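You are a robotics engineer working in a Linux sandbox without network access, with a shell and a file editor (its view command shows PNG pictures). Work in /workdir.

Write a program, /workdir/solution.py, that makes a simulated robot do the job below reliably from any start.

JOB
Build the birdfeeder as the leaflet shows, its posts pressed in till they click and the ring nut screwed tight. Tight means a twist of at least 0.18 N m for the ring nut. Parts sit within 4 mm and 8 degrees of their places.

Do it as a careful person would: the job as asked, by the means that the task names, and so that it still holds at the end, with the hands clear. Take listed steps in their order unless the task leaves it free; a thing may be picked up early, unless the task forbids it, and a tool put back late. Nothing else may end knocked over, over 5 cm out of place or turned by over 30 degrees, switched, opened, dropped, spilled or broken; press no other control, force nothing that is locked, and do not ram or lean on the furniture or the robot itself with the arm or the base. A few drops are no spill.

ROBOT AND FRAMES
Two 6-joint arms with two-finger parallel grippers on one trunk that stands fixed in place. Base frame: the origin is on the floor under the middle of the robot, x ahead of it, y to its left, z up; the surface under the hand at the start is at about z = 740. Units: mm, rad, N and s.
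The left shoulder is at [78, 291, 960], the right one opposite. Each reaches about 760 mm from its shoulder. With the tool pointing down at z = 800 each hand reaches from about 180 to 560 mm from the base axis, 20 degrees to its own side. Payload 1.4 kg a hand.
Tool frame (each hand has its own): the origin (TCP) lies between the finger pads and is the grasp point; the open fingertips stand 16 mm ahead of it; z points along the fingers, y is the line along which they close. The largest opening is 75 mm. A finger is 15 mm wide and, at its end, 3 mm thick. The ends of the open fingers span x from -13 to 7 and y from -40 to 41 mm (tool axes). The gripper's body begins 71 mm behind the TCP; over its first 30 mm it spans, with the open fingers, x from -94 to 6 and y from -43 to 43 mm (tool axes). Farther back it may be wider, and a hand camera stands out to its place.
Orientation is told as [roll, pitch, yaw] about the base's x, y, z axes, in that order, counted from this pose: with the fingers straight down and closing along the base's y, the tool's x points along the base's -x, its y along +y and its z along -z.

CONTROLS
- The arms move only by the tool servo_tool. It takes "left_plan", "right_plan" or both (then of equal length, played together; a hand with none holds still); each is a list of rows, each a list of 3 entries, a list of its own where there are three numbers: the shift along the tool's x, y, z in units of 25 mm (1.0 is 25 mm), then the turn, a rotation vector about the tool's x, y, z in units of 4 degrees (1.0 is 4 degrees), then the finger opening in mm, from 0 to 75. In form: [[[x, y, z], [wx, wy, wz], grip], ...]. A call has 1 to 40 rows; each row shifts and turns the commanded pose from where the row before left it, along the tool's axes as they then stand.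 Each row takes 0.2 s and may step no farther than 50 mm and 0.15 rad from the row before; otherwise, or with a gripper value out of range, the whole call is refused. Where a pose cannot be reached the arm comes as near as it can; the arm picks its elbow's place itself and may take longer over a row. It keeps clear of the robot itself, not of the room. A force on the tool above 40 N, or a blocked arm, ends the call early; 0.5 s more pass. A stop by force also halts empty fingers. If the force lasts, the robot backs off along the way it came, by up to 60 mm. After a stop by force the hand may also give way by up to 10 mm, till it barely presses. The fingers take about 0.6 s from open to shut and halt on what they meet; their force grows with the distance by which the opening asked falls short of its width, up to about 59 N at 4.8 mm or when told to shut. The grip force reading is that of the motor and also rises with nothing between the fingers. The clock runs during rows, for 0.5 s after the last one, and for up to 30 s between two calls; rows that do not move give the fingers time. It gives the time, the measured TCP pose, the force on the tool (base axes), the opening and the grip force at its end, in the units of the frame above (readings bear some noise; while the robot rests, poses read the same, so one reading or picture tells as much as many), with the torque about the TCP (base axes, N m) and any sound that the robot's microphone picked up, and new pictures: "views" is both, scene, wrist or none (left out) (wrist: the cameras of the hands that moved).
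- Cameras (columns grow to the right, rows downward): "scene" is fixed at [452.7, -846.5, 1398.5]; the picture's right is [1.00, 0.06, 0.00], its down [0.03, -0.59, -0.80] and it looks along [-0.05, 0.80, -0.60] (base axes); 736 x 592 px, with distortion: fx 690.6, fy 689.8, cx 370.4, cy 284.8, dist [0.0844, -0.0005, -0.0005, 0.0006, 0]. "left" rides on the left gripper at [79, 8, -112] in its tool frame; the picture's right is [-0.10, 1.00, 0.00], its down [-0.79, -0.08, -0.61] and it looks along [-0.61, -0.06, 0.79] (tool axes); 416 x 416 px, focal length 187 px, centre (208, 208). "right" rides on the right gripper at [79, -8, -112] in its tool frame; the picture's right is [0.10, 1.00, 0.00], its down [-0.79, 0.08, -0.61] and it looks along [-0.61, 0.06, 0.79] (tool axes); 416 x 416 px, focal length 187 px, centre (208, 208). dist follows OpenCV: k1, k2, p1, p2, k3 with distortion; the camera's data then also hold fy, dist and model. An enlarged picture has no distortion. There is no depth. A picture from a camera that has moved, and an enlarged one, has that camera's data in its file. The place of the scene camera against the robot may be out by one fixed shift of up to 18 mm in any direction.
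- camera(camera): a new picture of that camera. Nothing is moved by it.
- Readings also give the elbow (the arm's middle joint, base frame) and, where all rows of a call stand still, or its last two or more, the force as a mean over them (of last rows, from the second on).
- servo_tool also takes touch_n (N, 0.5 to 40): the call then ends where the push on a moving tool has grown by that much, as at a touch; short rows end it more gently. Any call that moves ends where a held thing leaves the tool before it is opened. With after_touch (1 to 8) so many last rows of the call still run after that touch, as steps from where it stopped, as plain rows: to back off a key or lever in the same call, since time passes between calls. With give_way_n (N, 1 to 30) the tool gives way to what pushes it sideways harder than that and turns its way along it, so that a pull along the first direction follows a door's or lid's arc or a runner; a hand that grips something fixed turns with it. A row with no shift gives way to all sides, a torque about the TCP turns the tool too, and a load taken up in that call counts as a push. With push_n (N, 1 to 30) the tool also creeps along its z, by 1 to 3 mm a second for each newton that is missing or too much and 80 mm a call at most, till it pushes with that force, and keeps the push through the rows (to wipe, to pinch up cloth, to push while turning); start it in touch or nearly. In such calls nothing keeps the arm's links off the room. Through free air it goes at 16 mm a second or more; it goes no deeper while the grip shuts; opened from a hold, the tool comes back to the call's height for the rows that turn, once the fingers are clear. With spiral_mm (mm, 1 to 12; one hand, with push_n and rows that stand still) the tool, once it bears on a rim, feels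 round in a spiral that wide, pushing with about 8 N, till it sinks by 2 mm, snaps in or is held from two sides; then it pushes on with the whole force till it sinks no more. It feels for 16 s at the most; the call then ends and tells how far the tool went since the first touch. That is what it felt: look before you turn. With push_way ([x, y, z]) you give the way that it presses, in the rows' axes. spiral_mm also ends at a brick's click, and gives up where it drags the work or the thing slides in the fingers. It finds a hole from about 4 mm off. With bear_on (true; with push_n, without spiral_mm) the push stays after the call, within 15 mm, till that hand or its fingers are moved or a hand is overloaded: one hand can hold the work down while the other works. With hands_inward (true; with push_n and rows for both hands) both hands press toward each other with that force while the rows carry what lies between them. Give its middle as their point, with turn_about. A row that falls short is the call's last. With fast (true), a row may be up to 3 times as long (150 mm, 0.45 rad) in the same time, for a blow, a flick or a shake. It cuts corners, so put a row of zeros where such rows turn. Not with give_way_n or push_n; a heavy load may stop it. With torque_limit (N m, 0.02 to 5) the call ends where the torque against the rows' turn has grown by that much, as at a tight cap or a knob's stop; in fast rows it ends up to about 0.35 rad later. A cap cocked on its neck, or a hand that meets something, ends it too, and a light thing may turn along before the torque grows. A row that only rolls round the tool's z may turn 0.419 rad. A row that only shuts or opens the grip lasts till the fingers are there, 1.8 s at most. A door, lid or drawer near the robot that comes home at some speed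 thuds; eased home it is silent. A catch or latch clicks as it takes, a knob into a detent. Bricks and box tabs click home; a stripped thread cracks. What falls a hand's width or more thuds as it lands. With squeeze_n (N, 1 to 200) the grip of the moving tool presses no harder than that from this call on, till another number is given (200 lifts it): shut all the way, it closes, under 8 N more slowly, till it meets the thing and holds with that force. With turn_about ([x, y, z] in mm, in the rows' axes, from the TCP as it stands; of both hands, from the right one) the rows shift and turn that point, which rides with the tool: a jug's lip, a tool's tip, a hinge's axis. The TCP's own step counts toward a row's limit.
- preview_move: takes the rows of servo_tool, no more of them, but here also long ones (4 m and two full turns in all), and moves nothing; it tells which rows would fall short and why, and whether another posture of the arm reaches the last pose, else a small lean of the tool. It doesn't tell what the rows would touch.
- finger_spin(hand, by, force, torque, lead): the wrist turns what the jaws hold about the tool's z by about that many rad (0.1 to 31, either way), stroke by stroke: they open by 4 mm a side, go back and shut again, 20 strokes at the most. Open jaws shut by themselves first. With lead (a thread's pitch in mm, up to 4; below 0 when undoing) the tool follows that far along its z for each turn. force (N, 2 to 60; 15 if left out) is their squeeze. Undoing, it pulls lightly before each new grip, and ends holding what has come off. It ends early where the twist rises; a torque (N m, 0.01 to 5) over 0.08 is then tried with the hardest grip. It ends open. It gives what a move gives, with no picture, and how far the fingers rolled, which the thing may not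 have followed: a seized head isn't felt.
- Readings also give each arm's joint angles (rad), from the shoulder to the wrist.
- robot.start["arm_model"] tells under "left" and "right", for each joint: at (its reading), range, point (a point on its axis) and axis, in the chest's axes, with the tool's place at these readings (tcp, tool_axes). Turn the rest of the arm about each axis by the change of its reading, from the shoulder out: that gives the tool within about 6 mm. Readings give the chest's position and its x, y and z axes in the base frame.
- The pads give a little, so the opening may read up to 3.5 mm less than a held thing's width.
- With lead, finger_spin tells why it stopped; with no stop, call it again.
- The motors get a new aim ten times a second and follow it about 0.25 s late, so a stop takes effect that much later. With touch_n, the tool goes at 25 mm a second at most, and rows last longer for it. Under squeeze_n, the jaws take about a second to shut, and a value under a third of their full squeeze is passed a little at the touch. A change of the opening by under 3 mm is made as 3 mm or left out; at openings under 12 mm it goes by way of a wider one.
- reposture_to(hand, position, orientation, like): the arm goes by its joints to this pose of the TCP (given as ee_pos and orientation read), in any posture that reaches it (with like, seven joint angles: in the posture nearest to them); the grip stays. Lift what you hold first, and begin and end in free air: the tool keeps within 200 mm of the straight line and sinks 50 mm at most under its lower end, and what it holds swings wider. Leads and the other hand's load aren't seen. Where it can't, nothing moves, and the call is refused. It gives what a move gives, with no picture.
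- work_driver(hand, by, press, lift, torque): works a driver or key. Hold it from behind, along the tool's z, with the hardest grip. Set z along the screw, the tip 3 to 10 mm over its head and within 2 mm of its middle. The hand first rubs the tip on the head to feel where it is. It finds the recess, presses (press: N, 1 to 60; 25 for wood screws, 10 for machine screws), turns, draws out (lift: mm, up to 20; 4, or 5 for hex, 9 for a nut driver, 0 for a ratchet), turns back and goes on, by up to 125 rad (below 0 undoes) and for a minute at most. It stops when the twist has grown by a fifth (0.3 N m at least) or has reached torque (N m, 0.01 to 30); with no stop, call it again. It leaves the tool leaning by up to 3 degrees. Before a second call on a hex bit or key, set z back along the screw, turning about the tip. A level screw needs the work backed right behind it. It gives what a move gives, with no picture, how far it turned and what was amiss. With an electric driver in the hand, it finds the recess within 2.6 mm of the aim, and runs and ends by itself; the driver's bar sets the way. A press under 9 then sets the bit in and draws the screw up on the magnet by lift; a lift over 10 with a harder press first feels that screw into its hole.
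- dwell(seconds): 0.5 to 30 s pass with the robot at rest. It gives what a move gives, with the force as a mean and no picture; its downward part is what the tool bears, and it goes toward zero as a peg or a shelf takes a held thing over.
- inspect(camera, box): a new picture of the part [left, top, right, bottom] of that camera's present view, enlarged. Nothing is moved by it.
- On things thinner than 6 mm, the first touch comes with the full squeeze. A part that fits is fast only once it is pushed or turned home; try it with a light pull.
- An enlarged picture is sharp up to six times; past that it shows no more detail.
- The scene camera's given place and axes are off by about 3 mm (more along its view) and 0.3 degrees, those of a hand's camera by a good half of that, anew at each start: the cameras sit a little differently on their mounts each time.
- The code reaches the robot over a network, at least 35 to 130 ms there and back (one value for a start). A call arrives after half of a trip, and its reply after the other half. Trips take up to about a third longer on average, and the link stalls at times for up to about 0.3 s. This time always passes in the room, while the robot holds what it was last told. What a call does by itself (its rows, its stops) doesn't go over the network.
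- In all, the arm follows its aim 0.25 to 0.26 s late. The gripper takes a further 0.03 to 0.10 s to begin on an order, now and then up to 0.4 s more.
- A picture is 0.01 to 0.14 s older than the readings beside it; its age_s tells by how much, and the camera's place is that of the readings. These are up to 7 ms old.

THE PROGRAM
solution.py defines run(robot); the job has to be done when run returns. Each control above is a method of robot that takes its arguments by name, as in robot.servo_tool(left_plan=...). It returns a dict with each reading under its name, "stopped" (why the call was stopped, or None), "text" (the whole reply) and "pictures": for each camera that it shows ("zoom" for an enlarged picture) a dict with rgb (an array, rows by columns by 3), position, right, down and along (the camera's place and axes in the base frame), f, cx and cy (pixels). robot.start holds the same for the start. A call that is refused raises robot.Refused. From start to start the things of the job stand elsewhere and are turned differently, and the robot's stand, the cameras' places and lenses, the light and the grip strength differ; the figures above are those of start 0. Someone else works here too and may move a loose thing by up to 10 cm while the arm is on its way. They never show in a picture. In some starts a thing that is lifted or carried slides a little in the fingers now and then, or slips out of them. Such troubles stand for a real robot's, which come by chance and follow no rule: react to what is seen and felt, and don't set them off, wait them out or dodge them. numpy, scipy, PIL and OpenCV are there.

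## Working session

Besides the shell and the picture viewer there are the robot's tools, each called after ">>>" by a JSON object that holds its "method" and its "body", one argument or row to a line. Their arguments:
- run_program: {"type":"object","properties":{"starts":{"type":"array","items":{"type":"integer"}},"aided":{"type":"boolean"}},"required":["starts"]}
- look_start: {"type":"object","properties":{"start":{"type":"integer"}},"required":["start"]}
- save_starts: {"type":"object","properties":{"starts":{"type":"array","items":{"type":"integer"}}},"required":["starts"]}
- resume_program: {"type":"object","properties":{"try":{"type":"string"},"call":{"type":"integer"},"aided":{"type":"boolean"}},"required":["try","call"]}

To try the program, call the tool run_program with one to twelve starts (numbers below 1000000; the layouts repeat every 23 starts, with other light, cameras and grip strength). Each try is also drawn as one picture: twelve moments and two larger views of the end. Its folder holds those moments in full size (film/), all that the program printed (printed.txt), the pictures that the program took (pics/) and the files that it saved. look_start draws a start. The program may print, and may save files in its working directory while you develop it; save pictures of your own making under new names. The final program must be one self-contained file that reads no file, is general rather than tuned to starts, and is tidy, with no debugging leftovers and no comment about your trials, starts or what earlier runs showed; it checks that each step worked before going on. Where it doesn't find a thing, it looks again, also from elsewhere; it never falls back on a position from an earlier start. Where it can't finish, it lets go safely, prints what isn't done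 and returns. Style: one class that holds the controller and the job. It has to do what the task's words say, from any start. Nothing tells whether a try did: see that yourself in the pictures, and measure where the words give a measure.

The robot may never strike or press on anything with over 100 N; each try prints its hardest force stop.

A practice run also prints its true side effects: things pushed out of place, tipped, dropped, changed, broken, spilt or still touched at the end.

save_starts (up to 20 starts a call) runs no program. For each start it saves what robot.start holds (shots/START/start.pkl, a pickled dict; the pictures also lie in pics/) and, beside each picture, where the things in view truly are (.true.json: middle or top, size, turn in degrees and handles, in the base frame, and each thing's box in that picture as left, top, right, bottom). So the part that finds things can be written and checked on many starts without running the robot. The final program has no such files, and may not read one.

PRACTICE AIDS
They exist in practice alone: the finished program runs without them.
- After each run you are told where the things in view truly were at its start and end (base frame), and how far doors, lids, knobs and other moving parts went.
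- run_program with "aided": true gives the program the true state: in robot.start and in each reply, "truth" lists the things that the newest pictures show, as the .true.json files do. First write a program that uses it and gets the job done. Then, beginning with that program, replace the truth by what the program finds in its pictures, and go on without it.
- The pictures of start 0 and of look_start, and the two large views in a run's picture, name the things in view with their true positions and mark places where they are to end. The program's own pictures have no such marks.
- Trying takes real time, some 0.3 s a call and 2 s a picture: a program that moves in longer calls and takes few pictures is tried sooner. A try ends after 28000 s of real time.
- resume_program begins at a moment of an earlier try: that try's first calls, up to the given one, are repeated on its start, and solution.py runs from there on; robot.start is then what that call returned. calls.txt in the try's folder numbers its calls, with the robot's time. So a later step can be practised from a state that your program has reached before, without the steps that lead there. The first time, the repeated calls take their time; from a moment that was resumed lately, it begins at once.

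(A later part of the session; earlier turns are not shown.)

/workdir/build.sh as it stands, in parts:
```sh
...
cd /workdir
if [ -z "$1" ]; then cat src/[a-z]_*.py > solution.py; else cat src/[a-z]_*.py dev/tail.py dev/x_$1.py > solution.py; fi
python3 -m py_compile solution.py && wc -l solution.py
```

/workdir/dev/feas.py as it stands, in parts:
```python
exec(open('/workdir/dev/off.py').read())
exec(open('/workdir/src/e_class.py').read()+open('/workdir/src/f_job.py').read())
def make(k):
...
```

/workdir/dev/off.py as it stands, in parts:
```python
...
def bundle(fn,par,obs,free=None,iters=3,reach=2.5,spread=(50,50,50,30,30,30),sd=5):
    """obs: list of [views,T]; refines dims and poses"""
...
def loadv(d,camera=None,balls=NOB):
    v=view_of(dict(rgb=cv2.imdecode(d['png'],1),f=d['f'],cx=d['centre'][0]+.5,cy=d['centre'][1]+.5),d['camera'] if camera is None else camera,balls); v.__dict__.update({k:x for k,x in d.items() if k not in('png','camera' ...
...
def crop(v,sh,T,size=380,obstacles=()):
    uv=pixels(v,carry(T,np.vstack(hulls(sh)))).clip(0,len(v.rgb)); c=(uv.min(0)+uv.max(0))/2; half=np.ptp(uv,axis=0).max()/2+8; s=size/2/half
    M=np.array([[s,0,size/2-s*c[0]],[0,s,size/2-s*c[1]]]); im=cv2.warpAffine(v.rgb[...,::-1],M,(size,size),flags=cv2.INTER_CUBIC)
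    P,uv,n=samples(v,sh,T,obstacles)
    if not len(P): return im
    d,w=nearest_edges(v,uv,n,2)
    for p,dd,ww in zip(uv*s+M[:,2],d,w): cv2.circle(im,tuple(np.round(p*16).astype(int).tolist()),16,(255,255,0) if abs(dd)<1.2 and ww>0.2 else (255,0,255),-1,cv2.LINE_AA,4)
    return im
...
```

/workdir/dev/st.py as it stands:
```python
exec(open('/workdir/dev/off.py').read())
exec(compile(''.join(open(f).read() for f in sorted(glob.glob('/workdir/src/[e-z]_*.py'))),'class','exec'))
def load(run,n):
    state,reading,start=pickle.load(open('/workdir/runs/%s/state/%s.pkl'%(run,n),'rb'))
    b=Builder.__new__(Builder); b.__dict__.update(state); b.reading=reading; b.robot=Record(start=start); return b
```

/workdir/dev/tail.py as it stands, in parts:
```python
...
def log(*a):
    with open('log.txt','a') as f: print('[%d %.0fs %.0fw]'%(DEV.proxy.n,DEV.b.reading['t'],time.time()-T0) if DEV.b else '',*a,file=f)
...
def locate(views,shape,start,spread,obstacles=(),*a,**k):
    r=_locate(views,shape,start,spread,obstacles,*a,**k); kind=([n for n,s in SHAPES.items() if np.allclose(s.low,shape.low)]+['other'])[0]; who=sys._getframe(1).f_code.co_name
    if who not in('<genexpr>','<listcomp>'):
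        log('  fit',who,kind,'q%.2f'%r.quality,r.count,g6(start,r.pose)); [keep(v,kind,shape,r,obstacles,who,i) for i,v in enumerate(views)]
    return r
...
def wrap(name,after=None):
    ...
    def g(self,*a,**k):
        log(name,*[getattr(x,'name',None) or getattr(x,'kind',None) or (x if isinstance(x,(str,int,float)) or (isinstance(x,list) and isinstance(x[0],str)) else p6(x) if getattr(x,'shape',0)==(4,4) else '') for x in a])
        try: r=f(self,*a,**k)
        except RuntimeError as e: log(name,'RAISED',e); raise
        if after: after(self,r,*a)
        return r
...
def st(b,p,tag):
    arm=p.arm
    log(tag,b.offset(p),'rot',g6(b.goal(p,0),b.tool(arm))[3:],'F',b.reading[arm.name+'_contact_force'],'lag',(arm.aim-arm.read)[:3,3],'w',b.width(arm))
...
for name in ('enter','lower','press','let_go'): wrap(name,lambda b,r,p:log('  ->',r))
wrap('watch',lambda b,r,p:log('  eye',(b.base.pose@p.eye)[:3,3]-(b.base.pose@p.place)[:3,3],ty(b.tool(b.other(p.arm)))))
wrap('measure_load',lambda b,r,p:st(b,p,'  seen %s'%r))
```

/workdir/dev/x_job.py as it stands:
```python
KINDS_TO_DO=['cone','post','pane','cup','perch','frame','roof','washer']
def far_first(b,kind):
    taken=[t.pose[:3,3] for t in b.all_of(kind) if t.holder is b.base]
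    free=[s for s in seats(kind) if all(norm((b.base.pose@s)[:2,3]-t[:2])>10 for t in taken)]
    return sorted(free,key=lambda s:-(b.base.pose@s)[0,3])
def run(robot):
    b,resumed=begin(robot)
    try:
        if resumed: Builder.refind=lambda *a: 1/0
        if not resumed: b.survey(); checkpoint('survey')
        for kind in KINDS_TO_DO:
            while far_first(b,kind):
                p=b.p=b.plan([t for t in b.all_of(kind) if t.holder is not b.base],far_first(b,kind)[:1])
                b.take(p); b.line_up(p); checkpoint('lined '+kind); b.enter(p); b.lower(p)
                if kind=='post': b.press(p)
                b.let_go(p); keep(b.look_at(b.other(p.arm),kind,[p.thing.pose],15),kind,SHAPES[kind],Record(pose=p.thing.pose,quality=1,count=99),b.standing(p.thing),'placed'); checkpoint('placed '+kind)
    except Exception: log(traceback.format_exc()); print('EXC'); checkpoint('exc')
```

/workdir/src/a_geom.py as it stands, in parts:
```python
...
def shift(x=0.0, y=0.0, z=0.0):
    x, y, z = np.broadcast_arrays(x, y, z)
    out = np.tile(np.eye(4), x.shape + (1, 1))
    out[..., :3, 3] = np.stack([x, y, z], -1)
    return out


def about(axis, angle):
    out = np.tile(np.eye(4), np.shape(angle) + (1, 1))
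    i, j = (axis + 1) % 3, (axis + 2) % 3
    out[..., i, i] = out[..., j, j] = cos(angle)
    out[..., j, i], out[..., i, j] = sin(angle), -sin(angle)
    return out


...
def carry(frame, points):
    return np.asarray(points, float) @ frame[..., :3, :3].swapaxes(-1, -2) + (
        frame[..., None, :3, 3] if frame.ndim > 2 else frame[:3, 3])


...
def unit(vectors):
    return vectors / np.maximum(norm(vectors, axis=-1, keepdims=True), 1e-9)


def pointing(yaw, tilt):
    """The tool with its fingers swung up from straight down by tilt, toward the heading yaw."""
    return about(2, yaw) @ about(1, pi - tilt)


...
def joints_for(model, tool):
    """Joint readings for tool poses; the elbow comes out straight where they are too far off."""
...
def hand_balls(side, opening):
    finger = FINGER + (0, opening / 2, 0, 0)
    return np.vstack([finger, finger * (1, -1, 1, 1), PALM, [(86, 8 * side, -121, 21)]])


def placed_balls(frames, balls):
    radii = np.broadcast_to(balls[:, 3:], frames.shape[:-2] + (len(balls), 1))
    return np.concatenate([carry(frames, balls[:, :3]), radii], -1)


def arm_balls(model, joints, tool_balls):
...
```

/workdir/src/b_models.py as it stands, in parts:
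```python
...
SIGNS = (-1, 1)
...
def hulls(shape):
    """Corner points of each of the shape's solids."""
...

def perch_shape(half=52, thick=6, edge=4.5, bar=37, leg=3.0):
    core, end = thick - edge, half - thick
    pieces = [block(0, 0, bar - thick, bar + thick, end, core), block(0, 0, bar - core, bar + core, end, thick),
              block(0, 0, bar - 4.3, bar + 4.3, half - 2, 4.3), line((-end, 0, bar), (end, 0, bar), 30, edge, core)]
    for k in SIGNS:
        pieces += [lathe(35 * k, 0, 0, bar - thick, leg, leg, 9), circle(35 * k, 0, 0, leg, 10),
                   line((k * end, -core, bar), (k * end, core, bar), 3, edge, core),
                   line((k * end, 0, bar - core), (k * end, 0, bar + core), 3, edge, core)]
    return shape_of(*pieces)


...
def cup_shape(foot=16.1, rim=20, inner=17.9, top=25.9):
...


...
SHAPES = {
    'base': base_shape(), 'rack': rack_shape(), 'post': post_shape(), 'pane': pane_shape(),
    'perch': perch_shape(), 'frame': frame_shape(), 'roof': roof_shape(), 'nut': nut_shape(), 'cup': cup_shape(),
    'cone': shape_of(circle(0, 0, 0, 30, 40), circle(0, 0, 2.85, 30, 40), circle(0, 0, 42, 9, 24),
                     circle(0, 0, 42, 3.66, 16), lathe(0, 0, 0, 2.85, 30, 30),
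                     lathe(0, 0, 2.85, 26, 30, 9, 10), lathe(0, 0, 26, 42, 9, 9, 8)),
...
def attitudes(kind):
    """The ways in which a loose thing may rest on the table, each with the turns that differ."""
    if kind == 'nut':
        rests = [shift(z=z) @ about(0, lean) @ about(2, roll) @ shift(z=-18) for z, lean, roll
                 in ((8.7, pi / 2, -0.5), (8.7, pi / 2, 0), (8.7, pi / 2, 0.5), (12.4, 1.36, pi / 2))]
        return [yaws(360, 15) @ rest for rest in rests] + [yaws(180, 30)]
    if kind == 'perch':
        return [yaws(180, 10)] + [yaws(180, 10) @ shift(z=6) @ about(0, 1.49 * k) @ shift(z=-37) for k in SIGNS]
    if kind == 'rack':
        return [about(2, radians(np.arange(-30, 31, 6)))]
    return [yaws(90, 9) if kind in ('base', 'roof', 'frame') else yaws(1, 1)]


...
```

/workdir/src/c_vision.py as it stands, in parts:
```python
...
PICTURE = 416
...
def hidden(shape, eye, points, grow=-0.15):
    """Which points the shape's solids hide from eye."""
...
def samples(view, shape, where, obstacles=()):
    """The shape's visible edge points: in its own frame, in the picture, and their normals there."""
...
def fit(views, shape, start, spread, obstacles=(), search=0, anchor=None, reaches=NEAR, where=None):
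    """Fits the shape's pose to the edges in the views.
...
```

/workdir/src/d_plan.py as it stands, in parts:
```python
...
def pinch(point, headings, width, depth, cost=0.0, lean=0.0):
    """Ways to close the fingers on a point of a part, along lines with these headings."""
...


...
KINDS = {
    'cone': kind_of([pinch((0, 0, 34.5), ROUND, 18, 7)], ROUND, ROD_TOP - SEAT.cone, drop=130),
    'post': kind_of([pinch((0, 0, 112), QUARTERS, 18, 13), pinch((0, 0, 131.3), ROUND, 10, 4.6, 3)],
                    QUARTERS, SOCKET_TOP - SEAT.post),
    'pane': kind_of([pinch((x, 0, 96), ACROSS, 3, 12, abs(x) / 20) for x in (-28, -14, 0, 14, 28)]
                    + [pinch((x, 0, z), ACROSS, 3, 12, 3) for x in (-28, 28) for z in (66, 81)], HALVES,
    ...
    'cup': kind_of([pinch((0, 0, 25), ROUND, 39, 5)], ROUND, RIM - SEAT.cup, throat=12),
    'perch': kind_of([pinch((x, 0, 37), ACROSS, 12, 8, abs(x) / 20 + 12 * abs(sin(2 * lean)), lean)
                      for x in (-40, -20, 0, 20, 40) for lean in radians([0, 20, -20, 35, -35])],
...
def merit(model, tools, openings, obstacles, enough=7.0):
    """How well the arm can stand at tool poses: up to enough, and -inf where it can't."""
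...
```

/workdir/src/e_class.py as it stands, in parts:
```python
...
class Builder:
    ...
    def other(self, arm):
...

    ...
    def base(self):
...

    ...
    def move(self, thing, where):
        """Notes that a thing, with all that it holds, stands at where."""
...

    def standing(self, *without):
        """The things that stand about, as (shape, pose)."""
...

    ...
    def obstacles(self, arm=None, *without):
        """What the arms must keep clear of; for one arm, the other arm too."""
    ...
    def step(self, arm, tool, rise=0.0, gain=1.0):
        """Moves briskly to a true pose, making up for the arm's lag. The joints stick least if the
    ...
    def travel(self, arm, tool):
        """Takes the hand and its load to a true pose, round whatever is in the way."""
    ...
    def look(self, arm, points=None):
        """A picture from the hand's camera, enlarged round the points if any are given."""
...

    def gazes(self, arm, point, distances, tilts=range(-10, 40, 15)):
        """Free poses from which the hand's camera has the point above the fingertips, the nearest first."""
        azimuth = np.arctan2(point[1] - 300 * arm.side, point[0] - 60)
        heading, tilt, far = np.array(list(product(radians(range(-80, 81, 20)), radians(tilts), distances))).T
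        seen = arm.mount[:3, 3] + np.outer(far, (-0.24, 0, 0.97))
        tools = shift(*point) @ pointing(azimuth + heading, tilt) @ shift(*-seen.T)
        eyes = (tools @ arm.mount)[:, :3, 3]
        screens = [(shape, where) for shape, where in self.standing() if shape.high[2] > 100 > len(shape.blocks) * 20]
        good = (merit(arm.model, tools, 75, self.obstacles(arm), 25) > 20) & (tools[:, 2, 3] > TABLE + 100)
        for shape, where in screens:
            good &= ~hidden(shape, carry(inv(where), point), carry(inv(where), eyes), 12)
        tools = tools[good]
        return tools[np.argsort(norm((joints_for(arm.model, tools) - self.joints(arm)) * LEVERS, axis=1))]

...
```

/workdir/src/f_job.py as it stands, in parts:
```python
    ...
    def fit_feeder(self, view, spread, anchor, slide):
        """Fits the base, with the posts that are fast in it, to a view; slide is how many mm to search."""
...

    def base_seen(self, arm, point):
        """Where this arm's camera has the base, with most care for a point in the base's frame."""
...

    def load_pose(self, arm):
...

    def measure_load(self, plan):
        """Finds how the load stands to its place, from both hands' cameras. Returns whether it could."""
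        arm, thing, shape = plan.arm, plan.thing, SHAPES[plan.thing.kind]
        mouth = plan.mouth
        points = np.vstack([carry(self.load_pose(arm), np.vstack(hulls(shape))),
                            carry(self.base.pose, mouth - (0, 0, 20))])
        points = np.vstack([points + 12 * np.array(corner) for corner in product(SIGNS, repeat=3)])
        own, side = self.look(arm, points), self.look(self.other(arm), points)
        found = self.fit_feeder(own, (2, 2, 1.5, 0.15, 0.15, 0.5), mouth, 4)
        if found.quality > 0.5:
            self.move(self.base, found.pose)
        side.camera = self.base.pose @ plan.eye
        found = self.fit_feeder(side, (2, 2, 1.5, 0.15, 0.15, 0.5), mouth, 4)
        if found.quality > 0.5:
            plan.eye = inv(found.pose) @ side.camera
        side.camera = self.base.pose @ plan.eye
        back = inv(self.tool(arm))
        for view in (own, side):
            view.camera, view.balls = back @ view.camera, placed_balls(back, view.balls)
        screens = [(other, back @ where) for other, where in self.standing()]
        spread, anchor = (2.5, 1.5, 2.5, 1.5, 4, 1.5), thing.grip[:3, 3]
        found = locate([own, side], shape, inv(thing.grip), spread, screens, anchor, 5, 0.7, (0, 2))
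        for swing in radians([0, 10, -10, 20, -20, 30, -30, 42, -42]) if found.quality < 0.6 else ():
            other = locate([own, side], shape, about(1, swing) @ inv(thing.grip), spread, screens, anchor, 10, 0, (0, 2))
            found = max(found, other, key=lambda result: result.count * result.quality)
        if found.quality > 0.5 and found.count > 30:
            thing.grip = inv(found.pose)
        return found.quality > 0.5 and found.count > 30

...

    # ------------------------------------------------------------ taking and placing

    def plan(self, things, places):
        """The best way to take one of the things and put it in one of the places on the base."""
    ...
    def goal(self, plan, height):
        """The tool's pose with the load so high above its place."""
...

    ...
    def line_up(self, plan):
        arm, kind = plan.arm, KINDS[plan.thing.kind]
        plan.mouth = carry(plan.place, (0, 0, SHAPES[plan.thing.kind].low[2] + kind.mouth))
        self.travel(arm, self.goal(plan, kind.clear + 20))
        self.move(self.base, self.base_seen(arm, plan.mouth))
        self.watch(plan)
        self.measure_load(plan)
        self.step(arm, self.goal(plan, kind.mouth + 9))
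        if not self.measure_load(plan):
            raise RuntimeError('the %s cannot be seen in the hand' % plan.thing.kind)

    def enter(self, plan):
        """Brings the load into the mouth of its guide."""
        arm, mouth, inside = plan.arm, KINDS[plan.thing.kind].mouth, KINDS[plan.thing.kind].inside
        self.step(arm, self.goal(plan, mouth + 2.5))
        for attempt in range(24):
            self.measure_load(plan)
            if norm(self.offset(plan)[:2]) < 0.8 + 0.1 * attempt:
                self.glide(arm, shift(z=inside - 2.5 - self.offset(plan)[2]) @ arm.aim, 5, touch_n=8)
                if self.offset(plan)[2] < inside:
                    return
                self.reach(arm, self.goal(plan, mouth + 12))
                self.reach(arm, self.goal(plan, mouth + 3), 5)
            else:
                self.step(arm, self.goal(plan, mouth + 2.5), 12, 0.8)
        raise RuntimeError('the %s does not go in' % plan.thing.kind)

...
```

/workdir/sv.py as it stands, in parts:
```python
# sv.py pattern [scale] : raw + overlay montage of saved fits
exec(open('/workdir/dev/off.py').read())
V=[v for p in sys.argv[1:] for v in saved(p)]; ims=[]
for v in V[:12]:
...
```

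```bash
cd /workdir && python3 - <<'E'
exec(open('/workdir/dev/st.py').read())
b=load('030_start0',581); self=b; plan=b.p
arm, eye, kind = plan.arm, self.other(plan.arm), KINDS[plan.thing.kind]
for h in (kind.mouth+5,kind.clear+50,kind.clear+110):
    where=self.base.pose @ shift(z=h) @ plan.place; point=where[:3,3]
    azimuth = np.arctan2(point[1] - 300 * eye.side, point[0] - 60)
    heading, tilt, far, aside = np.array(list(product(radians(range(-80, 81, 20)), radians(range(-10,80,12)), (200,260, 310, 370, 440),(-0.7,0,0.7)))).T
    seen = eye.mount[:3, 3] + far[:,None]*unit(np.c_[-0.24+0*aside, aside, 0.97+0*aside])
    tools = shift(*point) @ pointing(azimuth + heading, tilt) @ shift(*-seen.T)
    eyes = (tools @ eye.mount)[:, :3, 3]
    screens = [(shape, where) for shape, where in self.standing() if shape.high[2] > 100 > len(shape.blocks) * 20]
    t=time.time(); m=merit(eye.model, tools, 75, self.obstacles(eye), 25); print(time.time()-t)
    vis=np.ones(len(tools),bool)
    for shape, where in screens: vis &= ~hidden(shape, carry(inv(where), point), carry(inv(where), eyes), 5)
    print(h,(m>20).sum(),(m>10).sum(),vis.sum(),((m>10)&vis).sum(),((m>20)&vis).sum())
    for i in np.flatnonzero((m>15)&vis)[:9]: print('   ',np.degrees([heading[i],tilt[i]]),far[i],aside[i],m[i].round(),eyes[i],joints_for(eye.model,tools[i]))
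E
```

```text
0.07340240478515625
20.5 80 98 650 16 11
    [-80.  14.] 370.0 0.7 23.0 [ 223.34   84.58 1036.33] [0.92 0.63 1.1  1.37 1.82 1.44]
    [-60.  38.] 310.0 0.7 22.0 [225.95  57.16 925.18] [1.   0.55 1.54 0.72 2.16 1.07]
    [-60.  38.] 370.0 0.7 25.0 [183.24  27.89 955.51] [1.05 0.35 1.71 0.79 2.18 1.13]
    [-60.  38.] 440.0 0.7 25.0 [133.42  -6.26 990.89] [1.13 0.14 1.83 0.94 2.2  1.23]
    [-60.  50.] 440.0 0.7 25.0 [ 93.7   -1.2  927.07] [1.33 0.17 2.   0.84 2.44 1.45]
    [-20.  38.] 440.0 0.0 25.0 [ 155.39   21.08 1040.02] [1.19 0.29 1.48 0.8  1.94 0.56]
    [-20.  50.] 310.0 0.0 18.0 [212.46  57.79 904.9 ] [1.13 0.49 1.76 0.11 2.   0.44]
    [-20.  50.] 370.0 0.0 25.0 [167.15  28.64 931.3 ] [1.21 0.29 1.91 0.17 2.05 0.5 ]
    [-20.  50.] 440.0 0.0 25.0 [114.28  -5.36 962.1 ] [1.32 0.08 2.03 0.31 2.12 0.59]
0.05182385444641113
65.5 105 132 745 20 16
    [-60.  38.] 310.0 0.7 20.0 [226.09  57.24 970.18] [1.   0.51 1.41 0.89 2.16 1.07]
    [-60.  38.] 370.0 0.7 25.0 [ 183.38   27.97 1000.51] [1.05 0.32 1.56 0.96 2.18 1.13]
    [-60.  38.] 440.0 0.7 25.0 [ 133.55   -6.16 1035.89] [1.13 0.13 1.66 1.11 2.2  1.23]
    [-60.  50.] 310.0 0.7 24.0 [198.11  60.8  925.22] [1.12 0.46 1.65 0.67 2.39 1.14]
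    [-60.  50.] 370.0 0.7 25.0 [149.98  32.23 946.84] [1.2  0.29 1.78 0.79 2.41 1.25]
    [-60.  50.] 440.0 0.7 25.0 [ 93.84  -1.1  972.07] [1.33 0.12 1.87 1.01 2.44 1.44]
    [-40.  62.] 440.0 0.0 22.0 [ 30.53 114.32 920.72] [1.62 0.54 1.5  0.78 2.63 1.26]
    [-20.  38.] 440.0 0.0 25.0 [ 155.53   21.17 1085.02] [1.18 0.32 1.27 0.99 1.94 0.56]
    [-20.  50.] 310.0 0.0 17.0 [212.61  57.87 949.9 ] [1.13 0.43 1.66 0.27 2.   0.44]
0.03554201126098633
125.5 137 146 1000 105 101
    [-60.  26.] 310.0 0.7 22.0 [ 262.93   52.66 1068.3 ] [0.87 0.74 0.72 1.43 1.95 1.  ]
    [-60.  38.] 310.0 0.7 20.0 [ 226.28   57.34 1030.18] [0.99 0.51 1.18 1.12 2.16 1.07]
    [-60.  38.] 370.0 0.7 25.0 [ 183.57   28.09 1060.51] [1.05 0.33 1.31 1.2  2.18 1.13]
    [-60.  38.] 440.0 0.7 23.0 [ 133.73   -6.04 1095.89] [1.12 0.16 1.38 1.36 2.2  1.22]
    [-60.  50.] 310.0 0.7 22.0 [198.3   60.91 985.22] [1.11 0.41 1.47 0.9  2.39 1.13]
    [-60.  50.] 370.0 0.7 25.0 [ 150.17   32.35 1006.84] [1.2  0.25 1.59 1.02 2.41 1.25]
    [-60.  50.] 440.0 0.7 25.0 [  94.01   -0.97 1032.07] [1.33 0.1  1.65 1.25 2.44 1.44]
    [-60.  62.] 310.0 0.7 25.0 [180.21  63.22 935.37] [1.23 0.39 1.68 0.69 2.61 1.18]
    [-60.  62.] 370.0 0.7 25.0 [128.57  35.11 947.35] [1.34 0.27 1.78 0.9  2.65 1.4 ]
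```

```bash
cd /workdir && sed -n 60,101p dev/off.py; ls runs/030_start0/v | head -30
```

```text
        p=np.array([par[k] for k in keys],float); xs=np.zeros((len(obs),6)); W=np.concatenate([d[5] for d in data]); own=np.concatenate([[d[0]]*len(d[2]) for d in data])
        for inner in range(3):
            r=res(p,xs); J=np.zeros((len(r),len(p)+6*len(obs)))
            for i in range(len(p)):
                q=p.copy(); q[i]+=1e-3; J[:,i]=(res(q,xs)-r)/1e-3
            for i in range(6):
                x=xs.copy(); x[:,i]+=1e-4; J[np.arange(len(r)),len(p)+6*own+i]=(res(p,x)-r)/1e-4
            w=W/(1+(r/(reach*0.3))**2)**2; pr=np.r_[np.full(len(p),1/sd**2),np.tile(Wp**2,len(obs))]; dev=np.r_[p-p0,np.ravel([gap(a,o[1])+x for a,o,x in zip(T0,obs,xs)])]
            H=J.T@(J*w[:,None])+np.diag(pr); dx=-np.linalg.solve(H,J.T@(w*r)+pr*dev); p+=dx[:len(p)]; xs+=dx[len(p):].reshape(-1,6)
        par.update(zip(keys,p))
        for k in range(len(obs)): obs[k][1]=nudged(obs[k][1],xs[k],obs[k][1][:3,3])
    e=np.sqrt(np.diag(inv(H)))[:len(p)]*0.4
    print('rms %.2f in %.2f'%(np.sqrt((w*r*r).sum()/w.sum()),(np.abs(r)<1).mean()),' '.join('%s=%.2f(%.2f)'%(k,par[k],x) for k,x in zip(keys,e)))
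    return par
def loadv(d,camera=None,balls=NOB):
    v=view_of(dict(rgb=cv2.imdecode(d['png'],1),f=d['f'],cx=d['centre'][0]+.5,cy=d['centre'][1]+.5),d['camera'] if camera is None else camera,balls); v.__dict__.update({k:x for k,x in d.items() if k not in('png','camera','f','centre','balls')}); return v
def saved(pattern,minq=0,minn=0):
    out=[]
    for f in sorted(glob.glob('/workdir/runs/'+pattern+'.pkl')):
        d=pickle.load(open(f,'rb'))
        if d['quality']>=minq and d['count']>=minn: v=loadv(d,balls=d['balls']); v.file=f; out.append(v)
    return out
def crop(v,sh,T,size=380,obstacles=()):
    uv=pixels(v,carry(T,np.vstack(hulls(sh)))).clip(0,len(v.rgb)); c=(uv.min(0)+uv.max(0))/2; half=np.ptp(uv,axis=0).max()/2+8; s=size/2/half
    M=np.array([[s,0,size/2-s*c[0]],[0,s,size/2-s*c[1]]]); im=cv2.warpAffine(v.rgb[...,::-1],M,(size,size),flags=cv2.INTER_CUBIC)
    P,uv,n=samples(v,sh,T,obstacles)
    if not len(P): return im
    d,w=nearest_edges(v,uv,n,2)
    for p,dd,ww in zip(uv*s+M[:,2],d,w): cv2.circle(im,tuple(np.round(p*16).astype(int).tolist()),16,(255,255,0) if abs(dd)<1.2 and ww>0.2 else (255,0,255),-1,cv2.LINE_AA,4)
    return im
def refit(kind,fn,par,V,free=None,spread=(8,8,3,1,1,8),n=4,**k):
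    o=[]
    for v in V:
        r=fit([v],fn(**par),v.pose,spread,search=6,reaches=FAR); o.append([[v],r.pose])
    par=bundle(fn,par,o,free,spread=spread,**k); print([round(fit(x[0],fn(**par),x[1],spread).quality,2) for x in o])
    return [crop(x[0][0],fn(**par),x[1]) for x in o[:n]]
def scatter(sets,xl,yl,size=250):
    im=np.full((size,size,3),255,np.uint8); f=lambda x,y:(int((x/xl+1)*size/2),int((1-y/yl)*size/2))
    for g in np.arange(-100,101,10): cv2.line(im,f(g,-yl),f(g,yl),(0,0,0) if g==0 else (220,)*3); cv2.line(im,f(-xl,g),f(xl,g),(0,0,0) if g==0 else (220,)*3)
    for (X,Y),c in zip(sets,((255,0,0),(0,0,255),(0,150,0))):
        for x,y in zip(X,Y): cv2.circle(im,f(x,y),2,c,-1)
    return cv2.copyMakeBorder(im,2,2,2,2,0)
0526_measure_perch_0.jpg
0526_measure_perch_0.pkl
0535_fit_feeder_base_0.jpg
0535_fit_feeder_base_0.pkl
0537_fit_feeder_base_0.jpg
0537_fit_feeder_base_0.pkl
0539_fit_feeder_base_0.jpg
0539_fit_feeder_base_0.pkl
0539_fit_feeder_base_0b.jpg
0539_fit_feeder_base_0b.pkl
0539_measure_load_perch_0.jpg
0539_measure_load_perch_0.pkl
0539_measure_load_perch_1.jpg
0539_measure_load_perch_1.pkl
0542_fit_feeder_base_0.jpg
0542_fit_feeder_base_0.pkl
0542_fit_feeder_base_0b.jpg
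0542_fit_feeder_base_0b.pkl
0542_measure_load_perch_0.jpg
0542_measure_load_perch_0.pkl
0542_measure_load_perch_1.jpg
0542_measure_load_perch_1.pkl
0545_fit_feeder_base_0.jpg
0545_fit_feeder_base_0.pkl
0545_fit_feeder_base_0b.jpg
0545_fit_feeder_base_0b.pkl
0545_measure_load_perch_0.jpg
0545_measure_load_perch_0.pkl
0545_measure_load_perch_1.jpg
0545_measure_load_perch_1.pkl
```

```bash
cd /workdir && python3 - <<'E'
exec(open('/workdir/dev/off.py').read())
import collections
res=collections.defaultdict(list)
for f in sorted(glob.glob('runs/0[23]*/v/*measure_load_*_0.pkl')):
    g=f.replace('_0.pkl','_1.pkl')
    a,b=(pickle.load(open(x,'rb')) for x in (f,g))
    if a['quality']<0.65: continue
    v=loadv(a,balls=a['balls']); sh=SHAPES[a['kind']]; ob=[(SHAPES[k],w) for k,w in a['obstacles']]
    T=a['pose']; r=T
    for _ in range(2): r=fit([v],sh,r,(2.5,1.5,2.5,1.5,4,1.5),ob,0,inv(T)[:3,3]); q=r.quality; r=r.pose
    d=(inv(T)@r)[:3,3]
    res[a['kind']].append((np.hypot(*d[:2]),abs(d[2]),q))
for k,v in res.items(): v=np.array(v); print(k,len(v),'lateral p50/p90/max',np.percentile(v[:,0],[50,90,100]),'z',np.percentile(v[:,1],[50,90]),'q',np.percentile(v[:,2],[10,50]))
E
python3 sv.py '030_start0/v/056[03]_measure_load*'
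```

```text
cone 5 lateral p50/p90/max [0.47 1.8  2.27] z [0.1  0.86] q [0.91 0.94]
post 31 lateral p50/p90/max [0.4  1.88 2.48] z [0.23 0.52] q [0.81 0.89]
pane 8 lateral p50/p90/max [2.66 4.81 5.02] z [0.64 0.84] q [0.92 0.94]
cup 9 lateral p50/p90/max [0.89 2.28 2.32] z [0.1  0.35] q [0.68 0.77]
perch 9 lateral p50/p90/max [1.39 2.32 2.52] z [0.39 0.93] q [0.74 0.78]
```

View /workdir/pics/a.png

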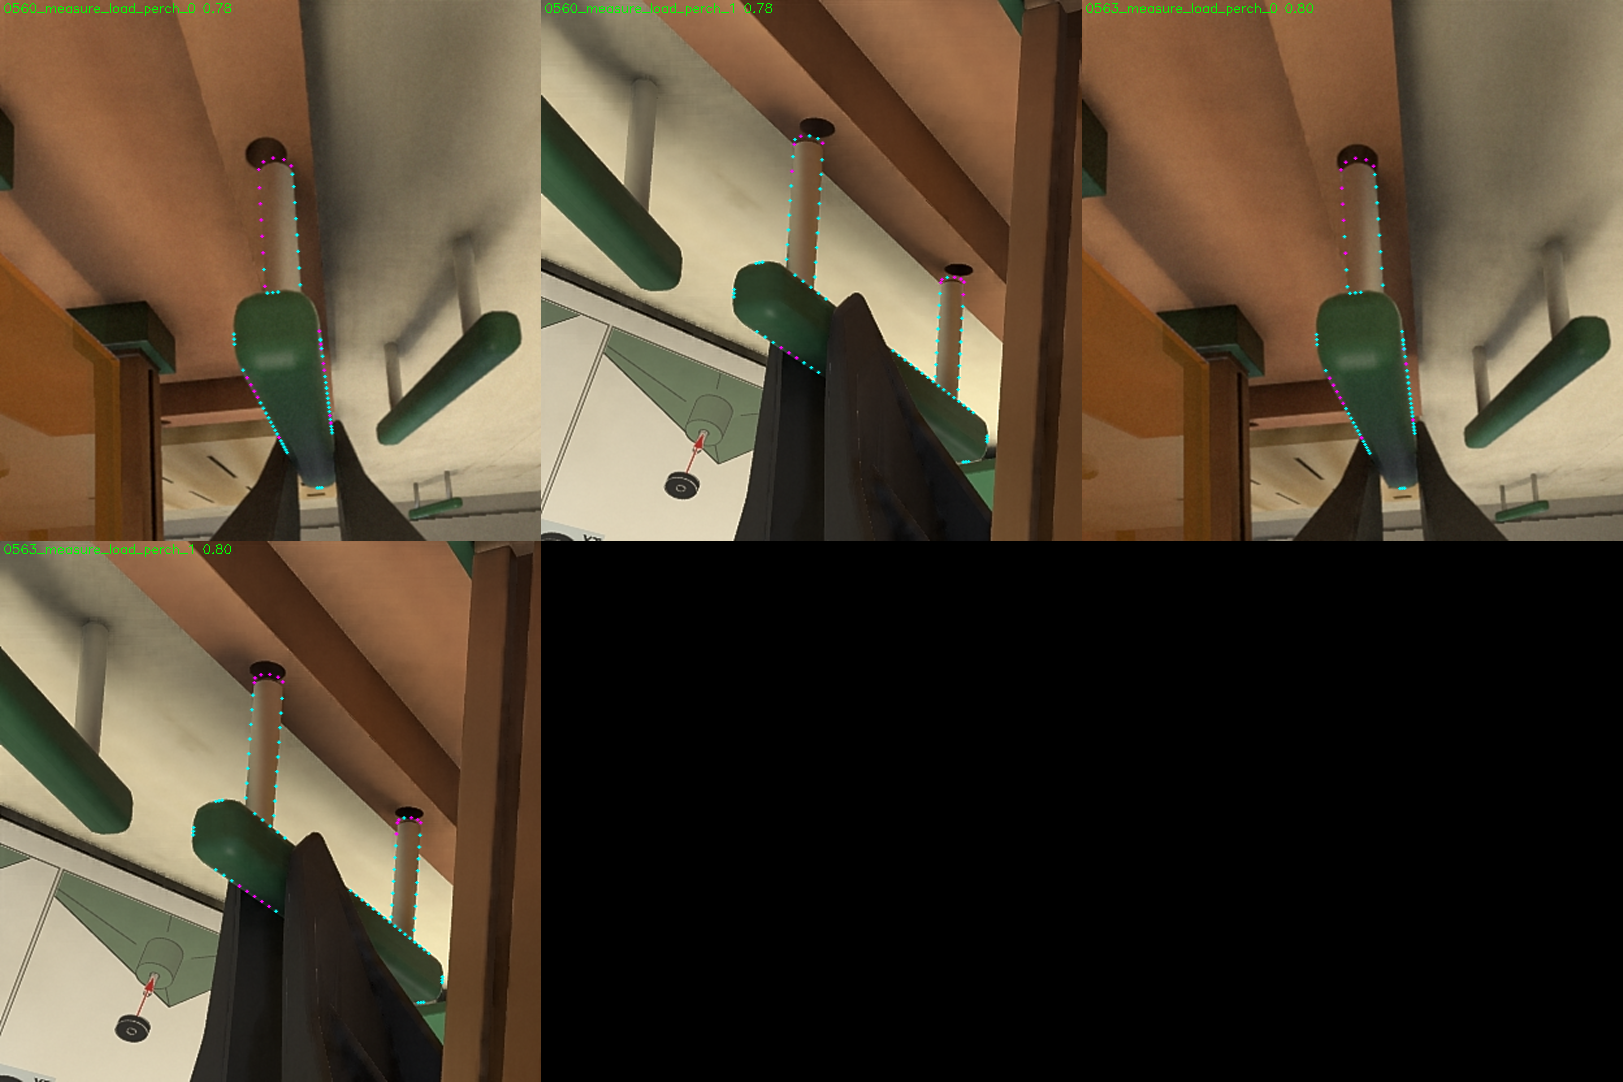

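```bash
cd /workdir && cat >> dev/off.py <<'E'
def pairs(kind,runs='*',minq=0.6,every=1):
    o=[]
    for f in sorted(glob.glob('/workdir/runs/%s/v/*measure_load_%s_0.pkl'%(runs,kind)))[::every]:
        a,b=(pickle.load(open(x,'rb')) for x in (f,f.replace('_0.pkl','_1.pkl')))
        if a['quality']>=minq: o.append([[loadv(x,balls=x['balls']) for x in (a,b)],a['pose']])
    return o
E
python3 - <<'E'
exec(open('/workdir/dev/off.py').read())
o=pairs('perch'); print(len(o))
par=bundle(perch_shape,dict(half=52,thick=6,edge=4.5,bar=36.3,leg=3.0),o,reach=3.5,iters=4)
o=pairs('cup',every=1); print(len(o))
par=bundle(cup_shape,dict(foot=16.1, rim=20, inner=17.9, top=25.9),o,reach=3.5,iters=4)
o=pairs('pane',every=1); print(len(o))
par=bundle(pane_shape,dict(half=39.5, thick=1.45),o,reach=3.5,iters=4)
o=pairs('post','02*',every=2); print(len(o))
par=bundle(post_shape,dict(half=8.9, groove=2.16),o,reach=3.5,iters=4)
E
```

```text
9
rms 0.37 in 0.87 half=51.92(0.03) thick=5.96(0.01) edge=3.95(0.05) bar=36.11(0.02) leg=2.97(0.01)
12
rms 0.50 in 0.66 foot=16.12(0.01) rim=19.93(0.01) inner=19.10(0.03) top=25.84(0.01)
8
rms 0.38 in 0.81 half=39.13(0.01) thick=1.39(0.01)
16
rms 0.36 in 0.83 half=8.82(0.00) groove=2.01(0.01)
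```

```bash
cd /workdir && python3 - <<'E'
exec(open('/workdir/dev/off.py').read())
o=pairs('cup',every=3)
par=bundle(cup_shape,dict(foot=16.1, rim=20, inner=19.1, top=25.9),o,reach=3.5,iters=4)
sh=cup_shape(**par)
ims=[crop(v,sh,x[1],400) for x in o[:3] for v in x[0]]
cv2.imwrite('pics/a.png',np.vstack([np.hstack(ims[:3]),np.hstack(ims[3:6])]))
E
```

```text
rms 0.46 in 0.75 foot=15.99(0.02) rim=20.06(0.02) inner=20.08(0.04) top=25.99(0.03)
```

View /workdir/pics/a.png

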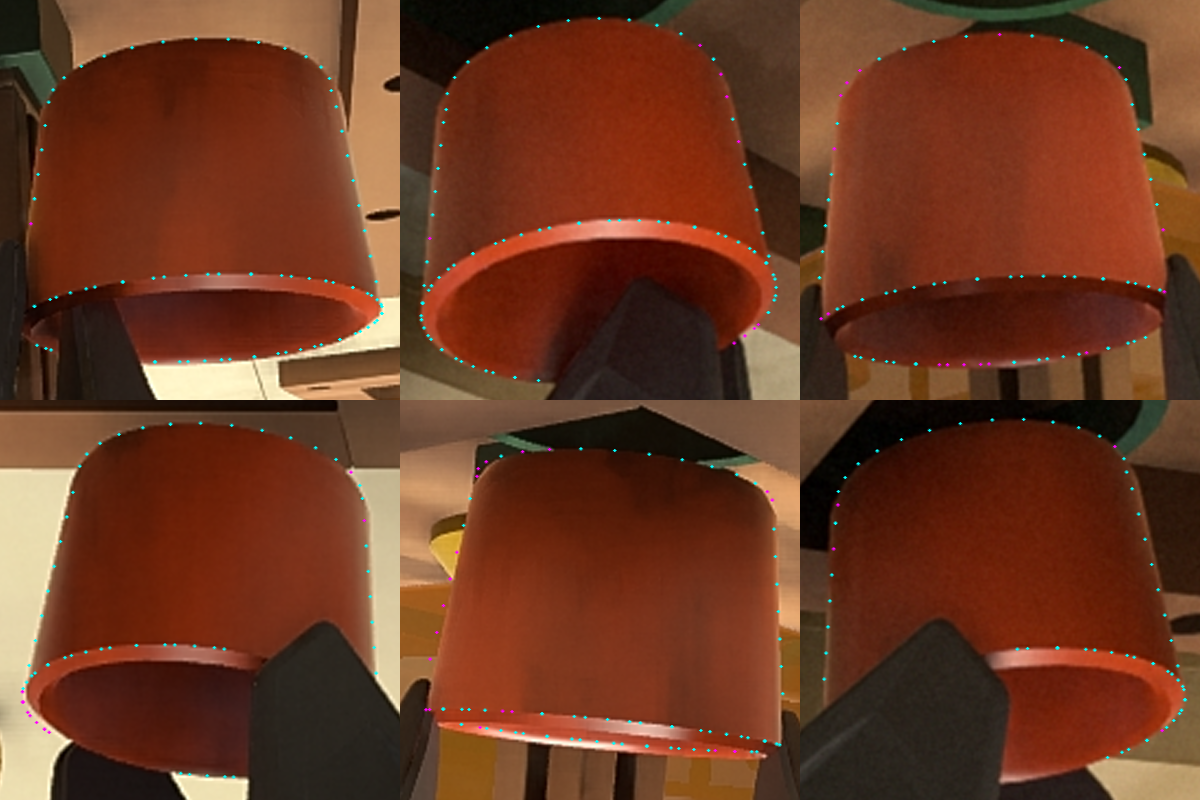

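```bash
cd /workdir && python3 - <<'E'
s=open('src/b_models.py').read()
s=s.replace("half=52, thick=6, edge=4.5, bar=37, leg=3.0","half=52, thick=6, edge=4, bar=36.1, leg=3")
s=s.replace("foot=16.1, rim=20, inner=17.9, top=25.9","foot=16, rim=20, inner=18, top=26")
s=s.replace("half=39.5, thick=1.45","half=39.2, thick=1.4").replace("half=8.9, groove=2.16","half=8.85, groove=2.05")
s=s.replace("shift(z=-37)","shift(z=-36)")
open('src/b_models.py','w').write(s)
s=open('src/d_plan.py').read()
s=s.replace("pinch((x, 0, 37)","pinch((x, 0, 36)")
open('src/d_plan.py','w').write(s)
s=open('src/e_class.py').read()
s=s.replace("""    def gazes(self, arm, point, distances, tilts=range(-10, 40, 15)):""","""    def gazes(self, arm, point, distances, tilts=range(-10, 40, 15), asides=(0,)):""")
s=s.replace("""        heading, tilt, far = np.array(list(product(radians(range(-80, 81, 20)), radians(tilts), distances))).T
        seen = arm.mount[:3, 3] + np.outer(far, (-0.24, 0, 0.97))
""","""        heading, tilt, far, aside = np.array(list(product(radians(range(-80, 81, 20)), radians(tilts),
                                                          distances, asides))).T
        seen = arm.mount[:3, 3] + far[:, None] * unit(np.outer(aside, (0, 1, 0)) + (-0.24, 0, 0.97))
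""")
s=s.replace("carry(inv(where), eyes), 12)","carry(inv(where), eyes), 6)")
open('src/e_class.py','w').write(s)
s=open('src/f_job.py').read()
a=s.index("    def measure_load"); b=s.index("    # ------------------------------------------------------------ taking")
s=s[:a]+'''    def close_up(self, arm, plan):
        """A picture of the load and of the guide below it."""
        points = np.vstack([carry(self.load_pose(plan.arm), np.vstack(hulls(SHAPES[plan.thing.kind]))),
                            carry(self.base.pose, plan.mouth - (0, 0, 20))])
        return self.look(arm, np.vstack([points + 12 * np.array(corner) for corner in product(SIGNS, repeat=3)]))

    def measure_load(self, plan):
        """Finds how the load stands to its place, from both hands' cameras. Returns whether it could."""
        arm, thing, shape = plan.arm, plan.thing, SHAPES[plan.thing.kind]
        own = self.close_up(arm, plan)
        found = self.fit_feeder(own, (2, 2, 1.5, 0.15, 0.15, 0.5), plan.mouth, 4)
        if found.quality > 0.5:
            self.move(self.base, found.pose)
        if plan.eye is None:
            return found.quality > 0.5
        side = self.close_up(self.other(arm), plan)
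        side.camera = self.base.pose @ plan.eye
        found = self.fit_feeder(side, (2, 2, 1.5, 0.15, 0.15, 0.5), plan.mouth, 4)
        if found.quality > 0.5:
            plan.eye = inv(found.pose) @ side.camera
        side.camera = self.base.pose @ plan.eye
        back = inv(self.tool(arm))
        for view in (own, side):
            view.camera, view.balls = back @ view.camera, placed_balls(back, view.balls)
        screens = [(other, back @ where) for other, where in self.standing()]
        spread, anchor = (2.5, 1.5, 2.5, 1.5, 4, 1.5), thing.grip[:3, 3]
        found = locate([own, side], shape, inv(thing.grip), spread, screens, anchor, 5, 0.7, (0, 2))
        for swing in radians([0, 10, -10, 20, -20, 30, -30, 42, -42]) if found.quality < 0.6 else ():
            other = locate([own, side], shape, about(1, swing) @ inv(thing.grip), spread, screens, anchor, 10, 0, (0, 2))
            found = max(found, other, key=lambda result: result.count * result.quality)
        if found.quality > 0.5 and found.count > 30:
            thing.grip = inv(found.pose)
        return found.quality > 0.5 and found.count > 30

    def lookouts(self, plan, height):
        """Poses of the other hand from which it sees the load from the side at this height, the best first."""
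        arm, eye, kind = plan.arm, self.other(plan.arm), KINDS[plan.thing.kind]
        shape, where = SHAPES[plan.thing.kind], self.base.pose @ shift(z=height) @ plan.place
        tools = np.array([self.goal(plan, height) for height in (height, plan.release, kind.clear + 25)])
        if merit(arm.model, tools[:1], plan.width, self.obstacles())[0] == -np.inf:
            return []
        balls = arm_balls(arm.model, joints_for(arm.model, tools), hand_balls(arm.side, plan.width))
        own = unit(where[:3, 3] - (tools[0] @ arm.mount)[:3, 3])
        gazes = self.gazes(eye, where[:3, 3], (260, 310, 370, 440), range(-10, 80, 12), (-0.6, 0, 0.6))
        values, lens, others = np.zeros(len(gazes)), self.lens(eye), np.vstack(balls)
        for k, tool in enumerate(gazes):
            mine = arm_balls(eye.model, joints_for(eye.model, tool), hand_balls(eye.side, 75))
            room = (cdist(mine[:, :3], others[:, :3]) - mine[:, 3:] - others[:, 3]).min()
            view = Record(**{**vars(lens), 'camera': tool @ eye.mount}, balls=balls[0], rgb=np.zeros((PICTURE, PICTURE)))
            ray = where[:3, 3] - view.camera[:3, 3]
            angle = norm(np.cross(unit(ray), own))
            if room > 25 and unit(ray)[2] < -0.3 and angle > 0.4:
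                seen = len(samples(view, shape, where, self.standing())[0])
                values[k] = min(room / 25 - 1, 1) * (seen > 20) * seen * angle * np.sqrt(np.hypot(*ray[:2])) / norm(ray)
        return gazes[np.argsort(-values)[:np.count_nonzero(values)]]

    def watch(self, plan, gazes):
        """Brings the other hand to the first of the poses from which it can make out the base."""
        eye = self.other(plan.arm)
        for tool in gazes[:12:4]:
            try:
                self.travel(eye, tool)
                plan.eye = inv(self.base_seen(eye, plan.mouth)) @ self.lens(eye).camera
                return
            except RuntimeError:
                continue
        raise RuntimeError('the %s cannot be watched' % plan.thing.kind)

'''+s[b:]
a=s.index("        self.travel(arm, self.goal(plan, kind.clear + 20))"); b=s.index("    def enter")
s=s[:a]+'''        for height in (kind.mouth + 5, kind.clear + 50, kind.clear + 110):
            gazes = self.lookouts(plan, height)
            if len(gazes):
                break
        self.travel(arm, self.goal(plan, max(height, kind.clear + 20)))
        self.move(self.base, self.base_seen(arm, plan.mouth))
        self.watch(plan, gazes)
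        if not self.measure_load(plan):
            raise RuntimeError('the %s cannot be seen in the hand' % plan.thing.kind)
        if height > kind.clear + 20:
            plan.eye = None
        self.step(arm, self.goal(plan, kind.mouth + 9))
        self.measure_load(plan)

'''+s[b:]
open('src/f_job.py','w').write(s)
s=open('dev/x_job.py').read()
s=s.replace("wrap('watch',lambda b,r,p:","wrap('watch',lambda b,r,p,g:")
open('dev/x_job.py','w').write(s)
s=open('dev/tail.py').read()
s=s.replace("wrap('watch',lambda b,r,p:","wrap('watch',lambda b,r,p,g:").replace("isinstance(x,list) and isinstance","isinstance(x,list) and len(x) and isinstance")
open('dev/tail.py','w').write(s)
E
./build.sh job; cat runs/030_start0/state/index.txt
cat > sl.sh <<'E'
#!/bin/bash
# short log
cut -c1-190 runs/$1/log.txt | grep -v "fit_feeder\|measure_load $\|-> None\|CHECKPOINT lined\|line_up $\|offset\|watch  $\|take $\|plan  $\|^  \|lower $\|let_go $\|enter $\|step<\|fit measure_load" | sed 's/ lag.*//; s/ [0-9]*w\]/]/; s/  */ /g'
E
```

```text
1608 solution.py
542 813.6 546.9 83.7 813.3 471.7 -20.8 891.2
569 832.8 548.9 85.9 821.3 471.9 -20.1 891.3
581 857.1 445.2 213.8 828.7 249.6 -439.0 1030.5
```

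>>> {"method": "resume_program", "body": {
  "try": "030_start0",
  "call": 46
}}

```text
start 0: the program ran to its end; ended at 78 s after 1 calls; force stops 0; side effects: none; picture: runs/031_start0/film.png
truly, at the start (base frame, mm): birdfeeder base middle [435.0, 100.0, 851.0], turned -90.0 degrees; seed cone middle [310.0, 356.0, 761.0], turned 91.0 degrees; amber pane middle [468.0, -137.0, 798.0], turned -91.0 degrees; bird perch middle [251.0, -178.0, 761.0], turned -146.0 degrees; amber pane middle [467.0, -261.0, 798.0], turned -91.0 degrees; bird perch middle [589.0, 35.0, 761.0], turned -104.0 degrees; amber pane middle [416.0, -137.0, 798.0], turned -91.0 degrees; bird perch middle [252.0, 0.0, 761.0], turned -43.0 degrees; amber pane middle [415.0, -261.0, 798.0], turned -91.0 degrees; bird perch middle [654.0, -365.0, 761.0], turned -112.0 degrees; jelly cup middle [609.0, 178.0, 753.0], turned 144.0 degrees; jelly cup middle [259.0, 202.0, 753.0], turned -123.0 degrees; top frame middle [291.0, 491.0, 746.0], turned -169.0 degrees; birdfeeder roof middle [606.0, 424.0, 773.0], turned -77.0 degrees; roof washer middle [252.0, 98.0, 742.0], turned 177.0 degrees; corner post middle [526.0, -95.0, 812.0], turned -91.0 degrees
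truly, at the end (base frame, mm): birdfeeder base middle [435.0, 100.0, 851.0], turned -90.0 degrees; seed cone middle [310.0, 356.0, 761.0], turned 91.0 degrees; amber pane middle [468.0, -137.0, 798.0], turned -91.0 degrees; bird perch middle [251.0, -178.0, 761.0], turned -146.0 degrees; amber pane middle [467.0, -261.0, 798.0], turned -91.0 degrees; bird perch middle [589.0, 35.0, 761.0], turned -104.0 degrees; amber pane middle [416.0, -137.0, 798.0], turned -91.0 degrees; bird perch middle [252.0, 0.0, 761.0], turned -43.0 degrees; amber pane middle [415.0, -261.0, 798.0], turned -91.0 degrees; bird perch middle [654.0, -365.0, 761.0], turned -112.0 degrees; jelly cup middle [609.0, 178.0, 753.0], turned 144.0 degrees; jelly cup middle [259.0, 202.0, 753.0], turned -123.0 degrees; top frame middle [291.0, 491.0, 746.0], turned -169.0 degrees; birdfeeder roof middle [606.0, 424.0, 773.0], turned -77.0 degrees; roof washer middle [252.0, 98.0, 742.0], turned 177.0 degrees; corner post middle [526.0, -95.0, 812.0], turned -91.0 degrees
EXC
```

>>> {"method": "resume_program", "body": {
  "try": "030_start0",
  "call": 569
}}

```text
start 0: the program ran to its end; ended at 924 s after 71 calls; force stops 0; side effects: birds perch is still touched; picture: runs/032_start0/film.png
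truly, at the start (base frame, mm): birdfeeder base middle [435.0, 100.0, 851.0], turned -90.0 degrees; seed cone middle [310.0, 356.0, 761.0], turned 91.0 degrees; amber pane middle [468.0, -137.0, 798.0], turned -91.0 degrees; bird perch middle [251.0, -178.0, 761.0], turned -146.0 degrees; amber pane middle [467.0, -261.0, 798.0], turned -91.0 degrees; bird perch middle [589.0, 35.0, 761.0], turned -104.0 degrees; amber pane middle [416.0, -137.0, 798.0], turned -91.0 degrees; bird perch middle [252.0, 0.0, 761.0], turned -43.0 degrees; amber pane middle [415.0, -261.0, 798.0], turned -91.0 degrees; bird perch middle [654.0, -365.0, 761.0], turned -112.0 degrees; jelly cup middle [609.0, 178.0, 753.0], turned 144.0 degrees; jelly cup middle [259.0, 202.0, 753.0], turned -123.0 degrees; top frame middle [291.0, 491.0, 746.0], turned -169.0 degrees; birdfeeder roof middle [606.0, 424.0, 773.0], turned -77.0 degrees; roof washer middle [252.0, 98.0, 742.0], turned 177.0 degrees; corner post middle [526.0, -95.0, 812.0], turned -91.0 degrees
truly, at the end (base frame, mm): birdfeeder base middle [439.0, 101.0, 851.0], turned -91.0 degrees; seed cone middle [439.0, 101.0, 769.0], turned 166.0 degrees; amber pane middle [440.0, 146.0, 818.0], turned 0.0 degrees; bird perch middle [547.0, 100.0, 769.0], turned -91.0 degrees; amber pane middle [395.0, 102.0, 818.0], turned -90.0 degrees; bird perch middle [439.0, -6.0, 769.0], turned 179.0 degrees; amber pane middle [484.0, 100.0, 818.0], turned -91.0 degrees; bird perch middle [441.0, 208.0, 769.0], turned -1.0 degrees; amber pane middle [439.0, 56.0, 818.0], turned 179.0 degrees; bird perch middle [656.0, -367.0, 807.0], turned -112.0 degrees; jelly cup middle [362.0, 180.0, 761.0], turned 102.0 degrees; jelly cup middle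 [360.0, 24.0, 761.0], turned -171.0 degrees; top frame middle [291.0, 491.0, 746.0], turned -169.0 degrees; birdfeeder roof middle [606.0, 424.0, 773.0], turned -77.0 degrees; roof washer middle [252.0, 98.0, 742.0], turned 177.0 degrees; corner post middle [485.0, 145.0, 816.0], turned 179.0 degrees
EXC
```

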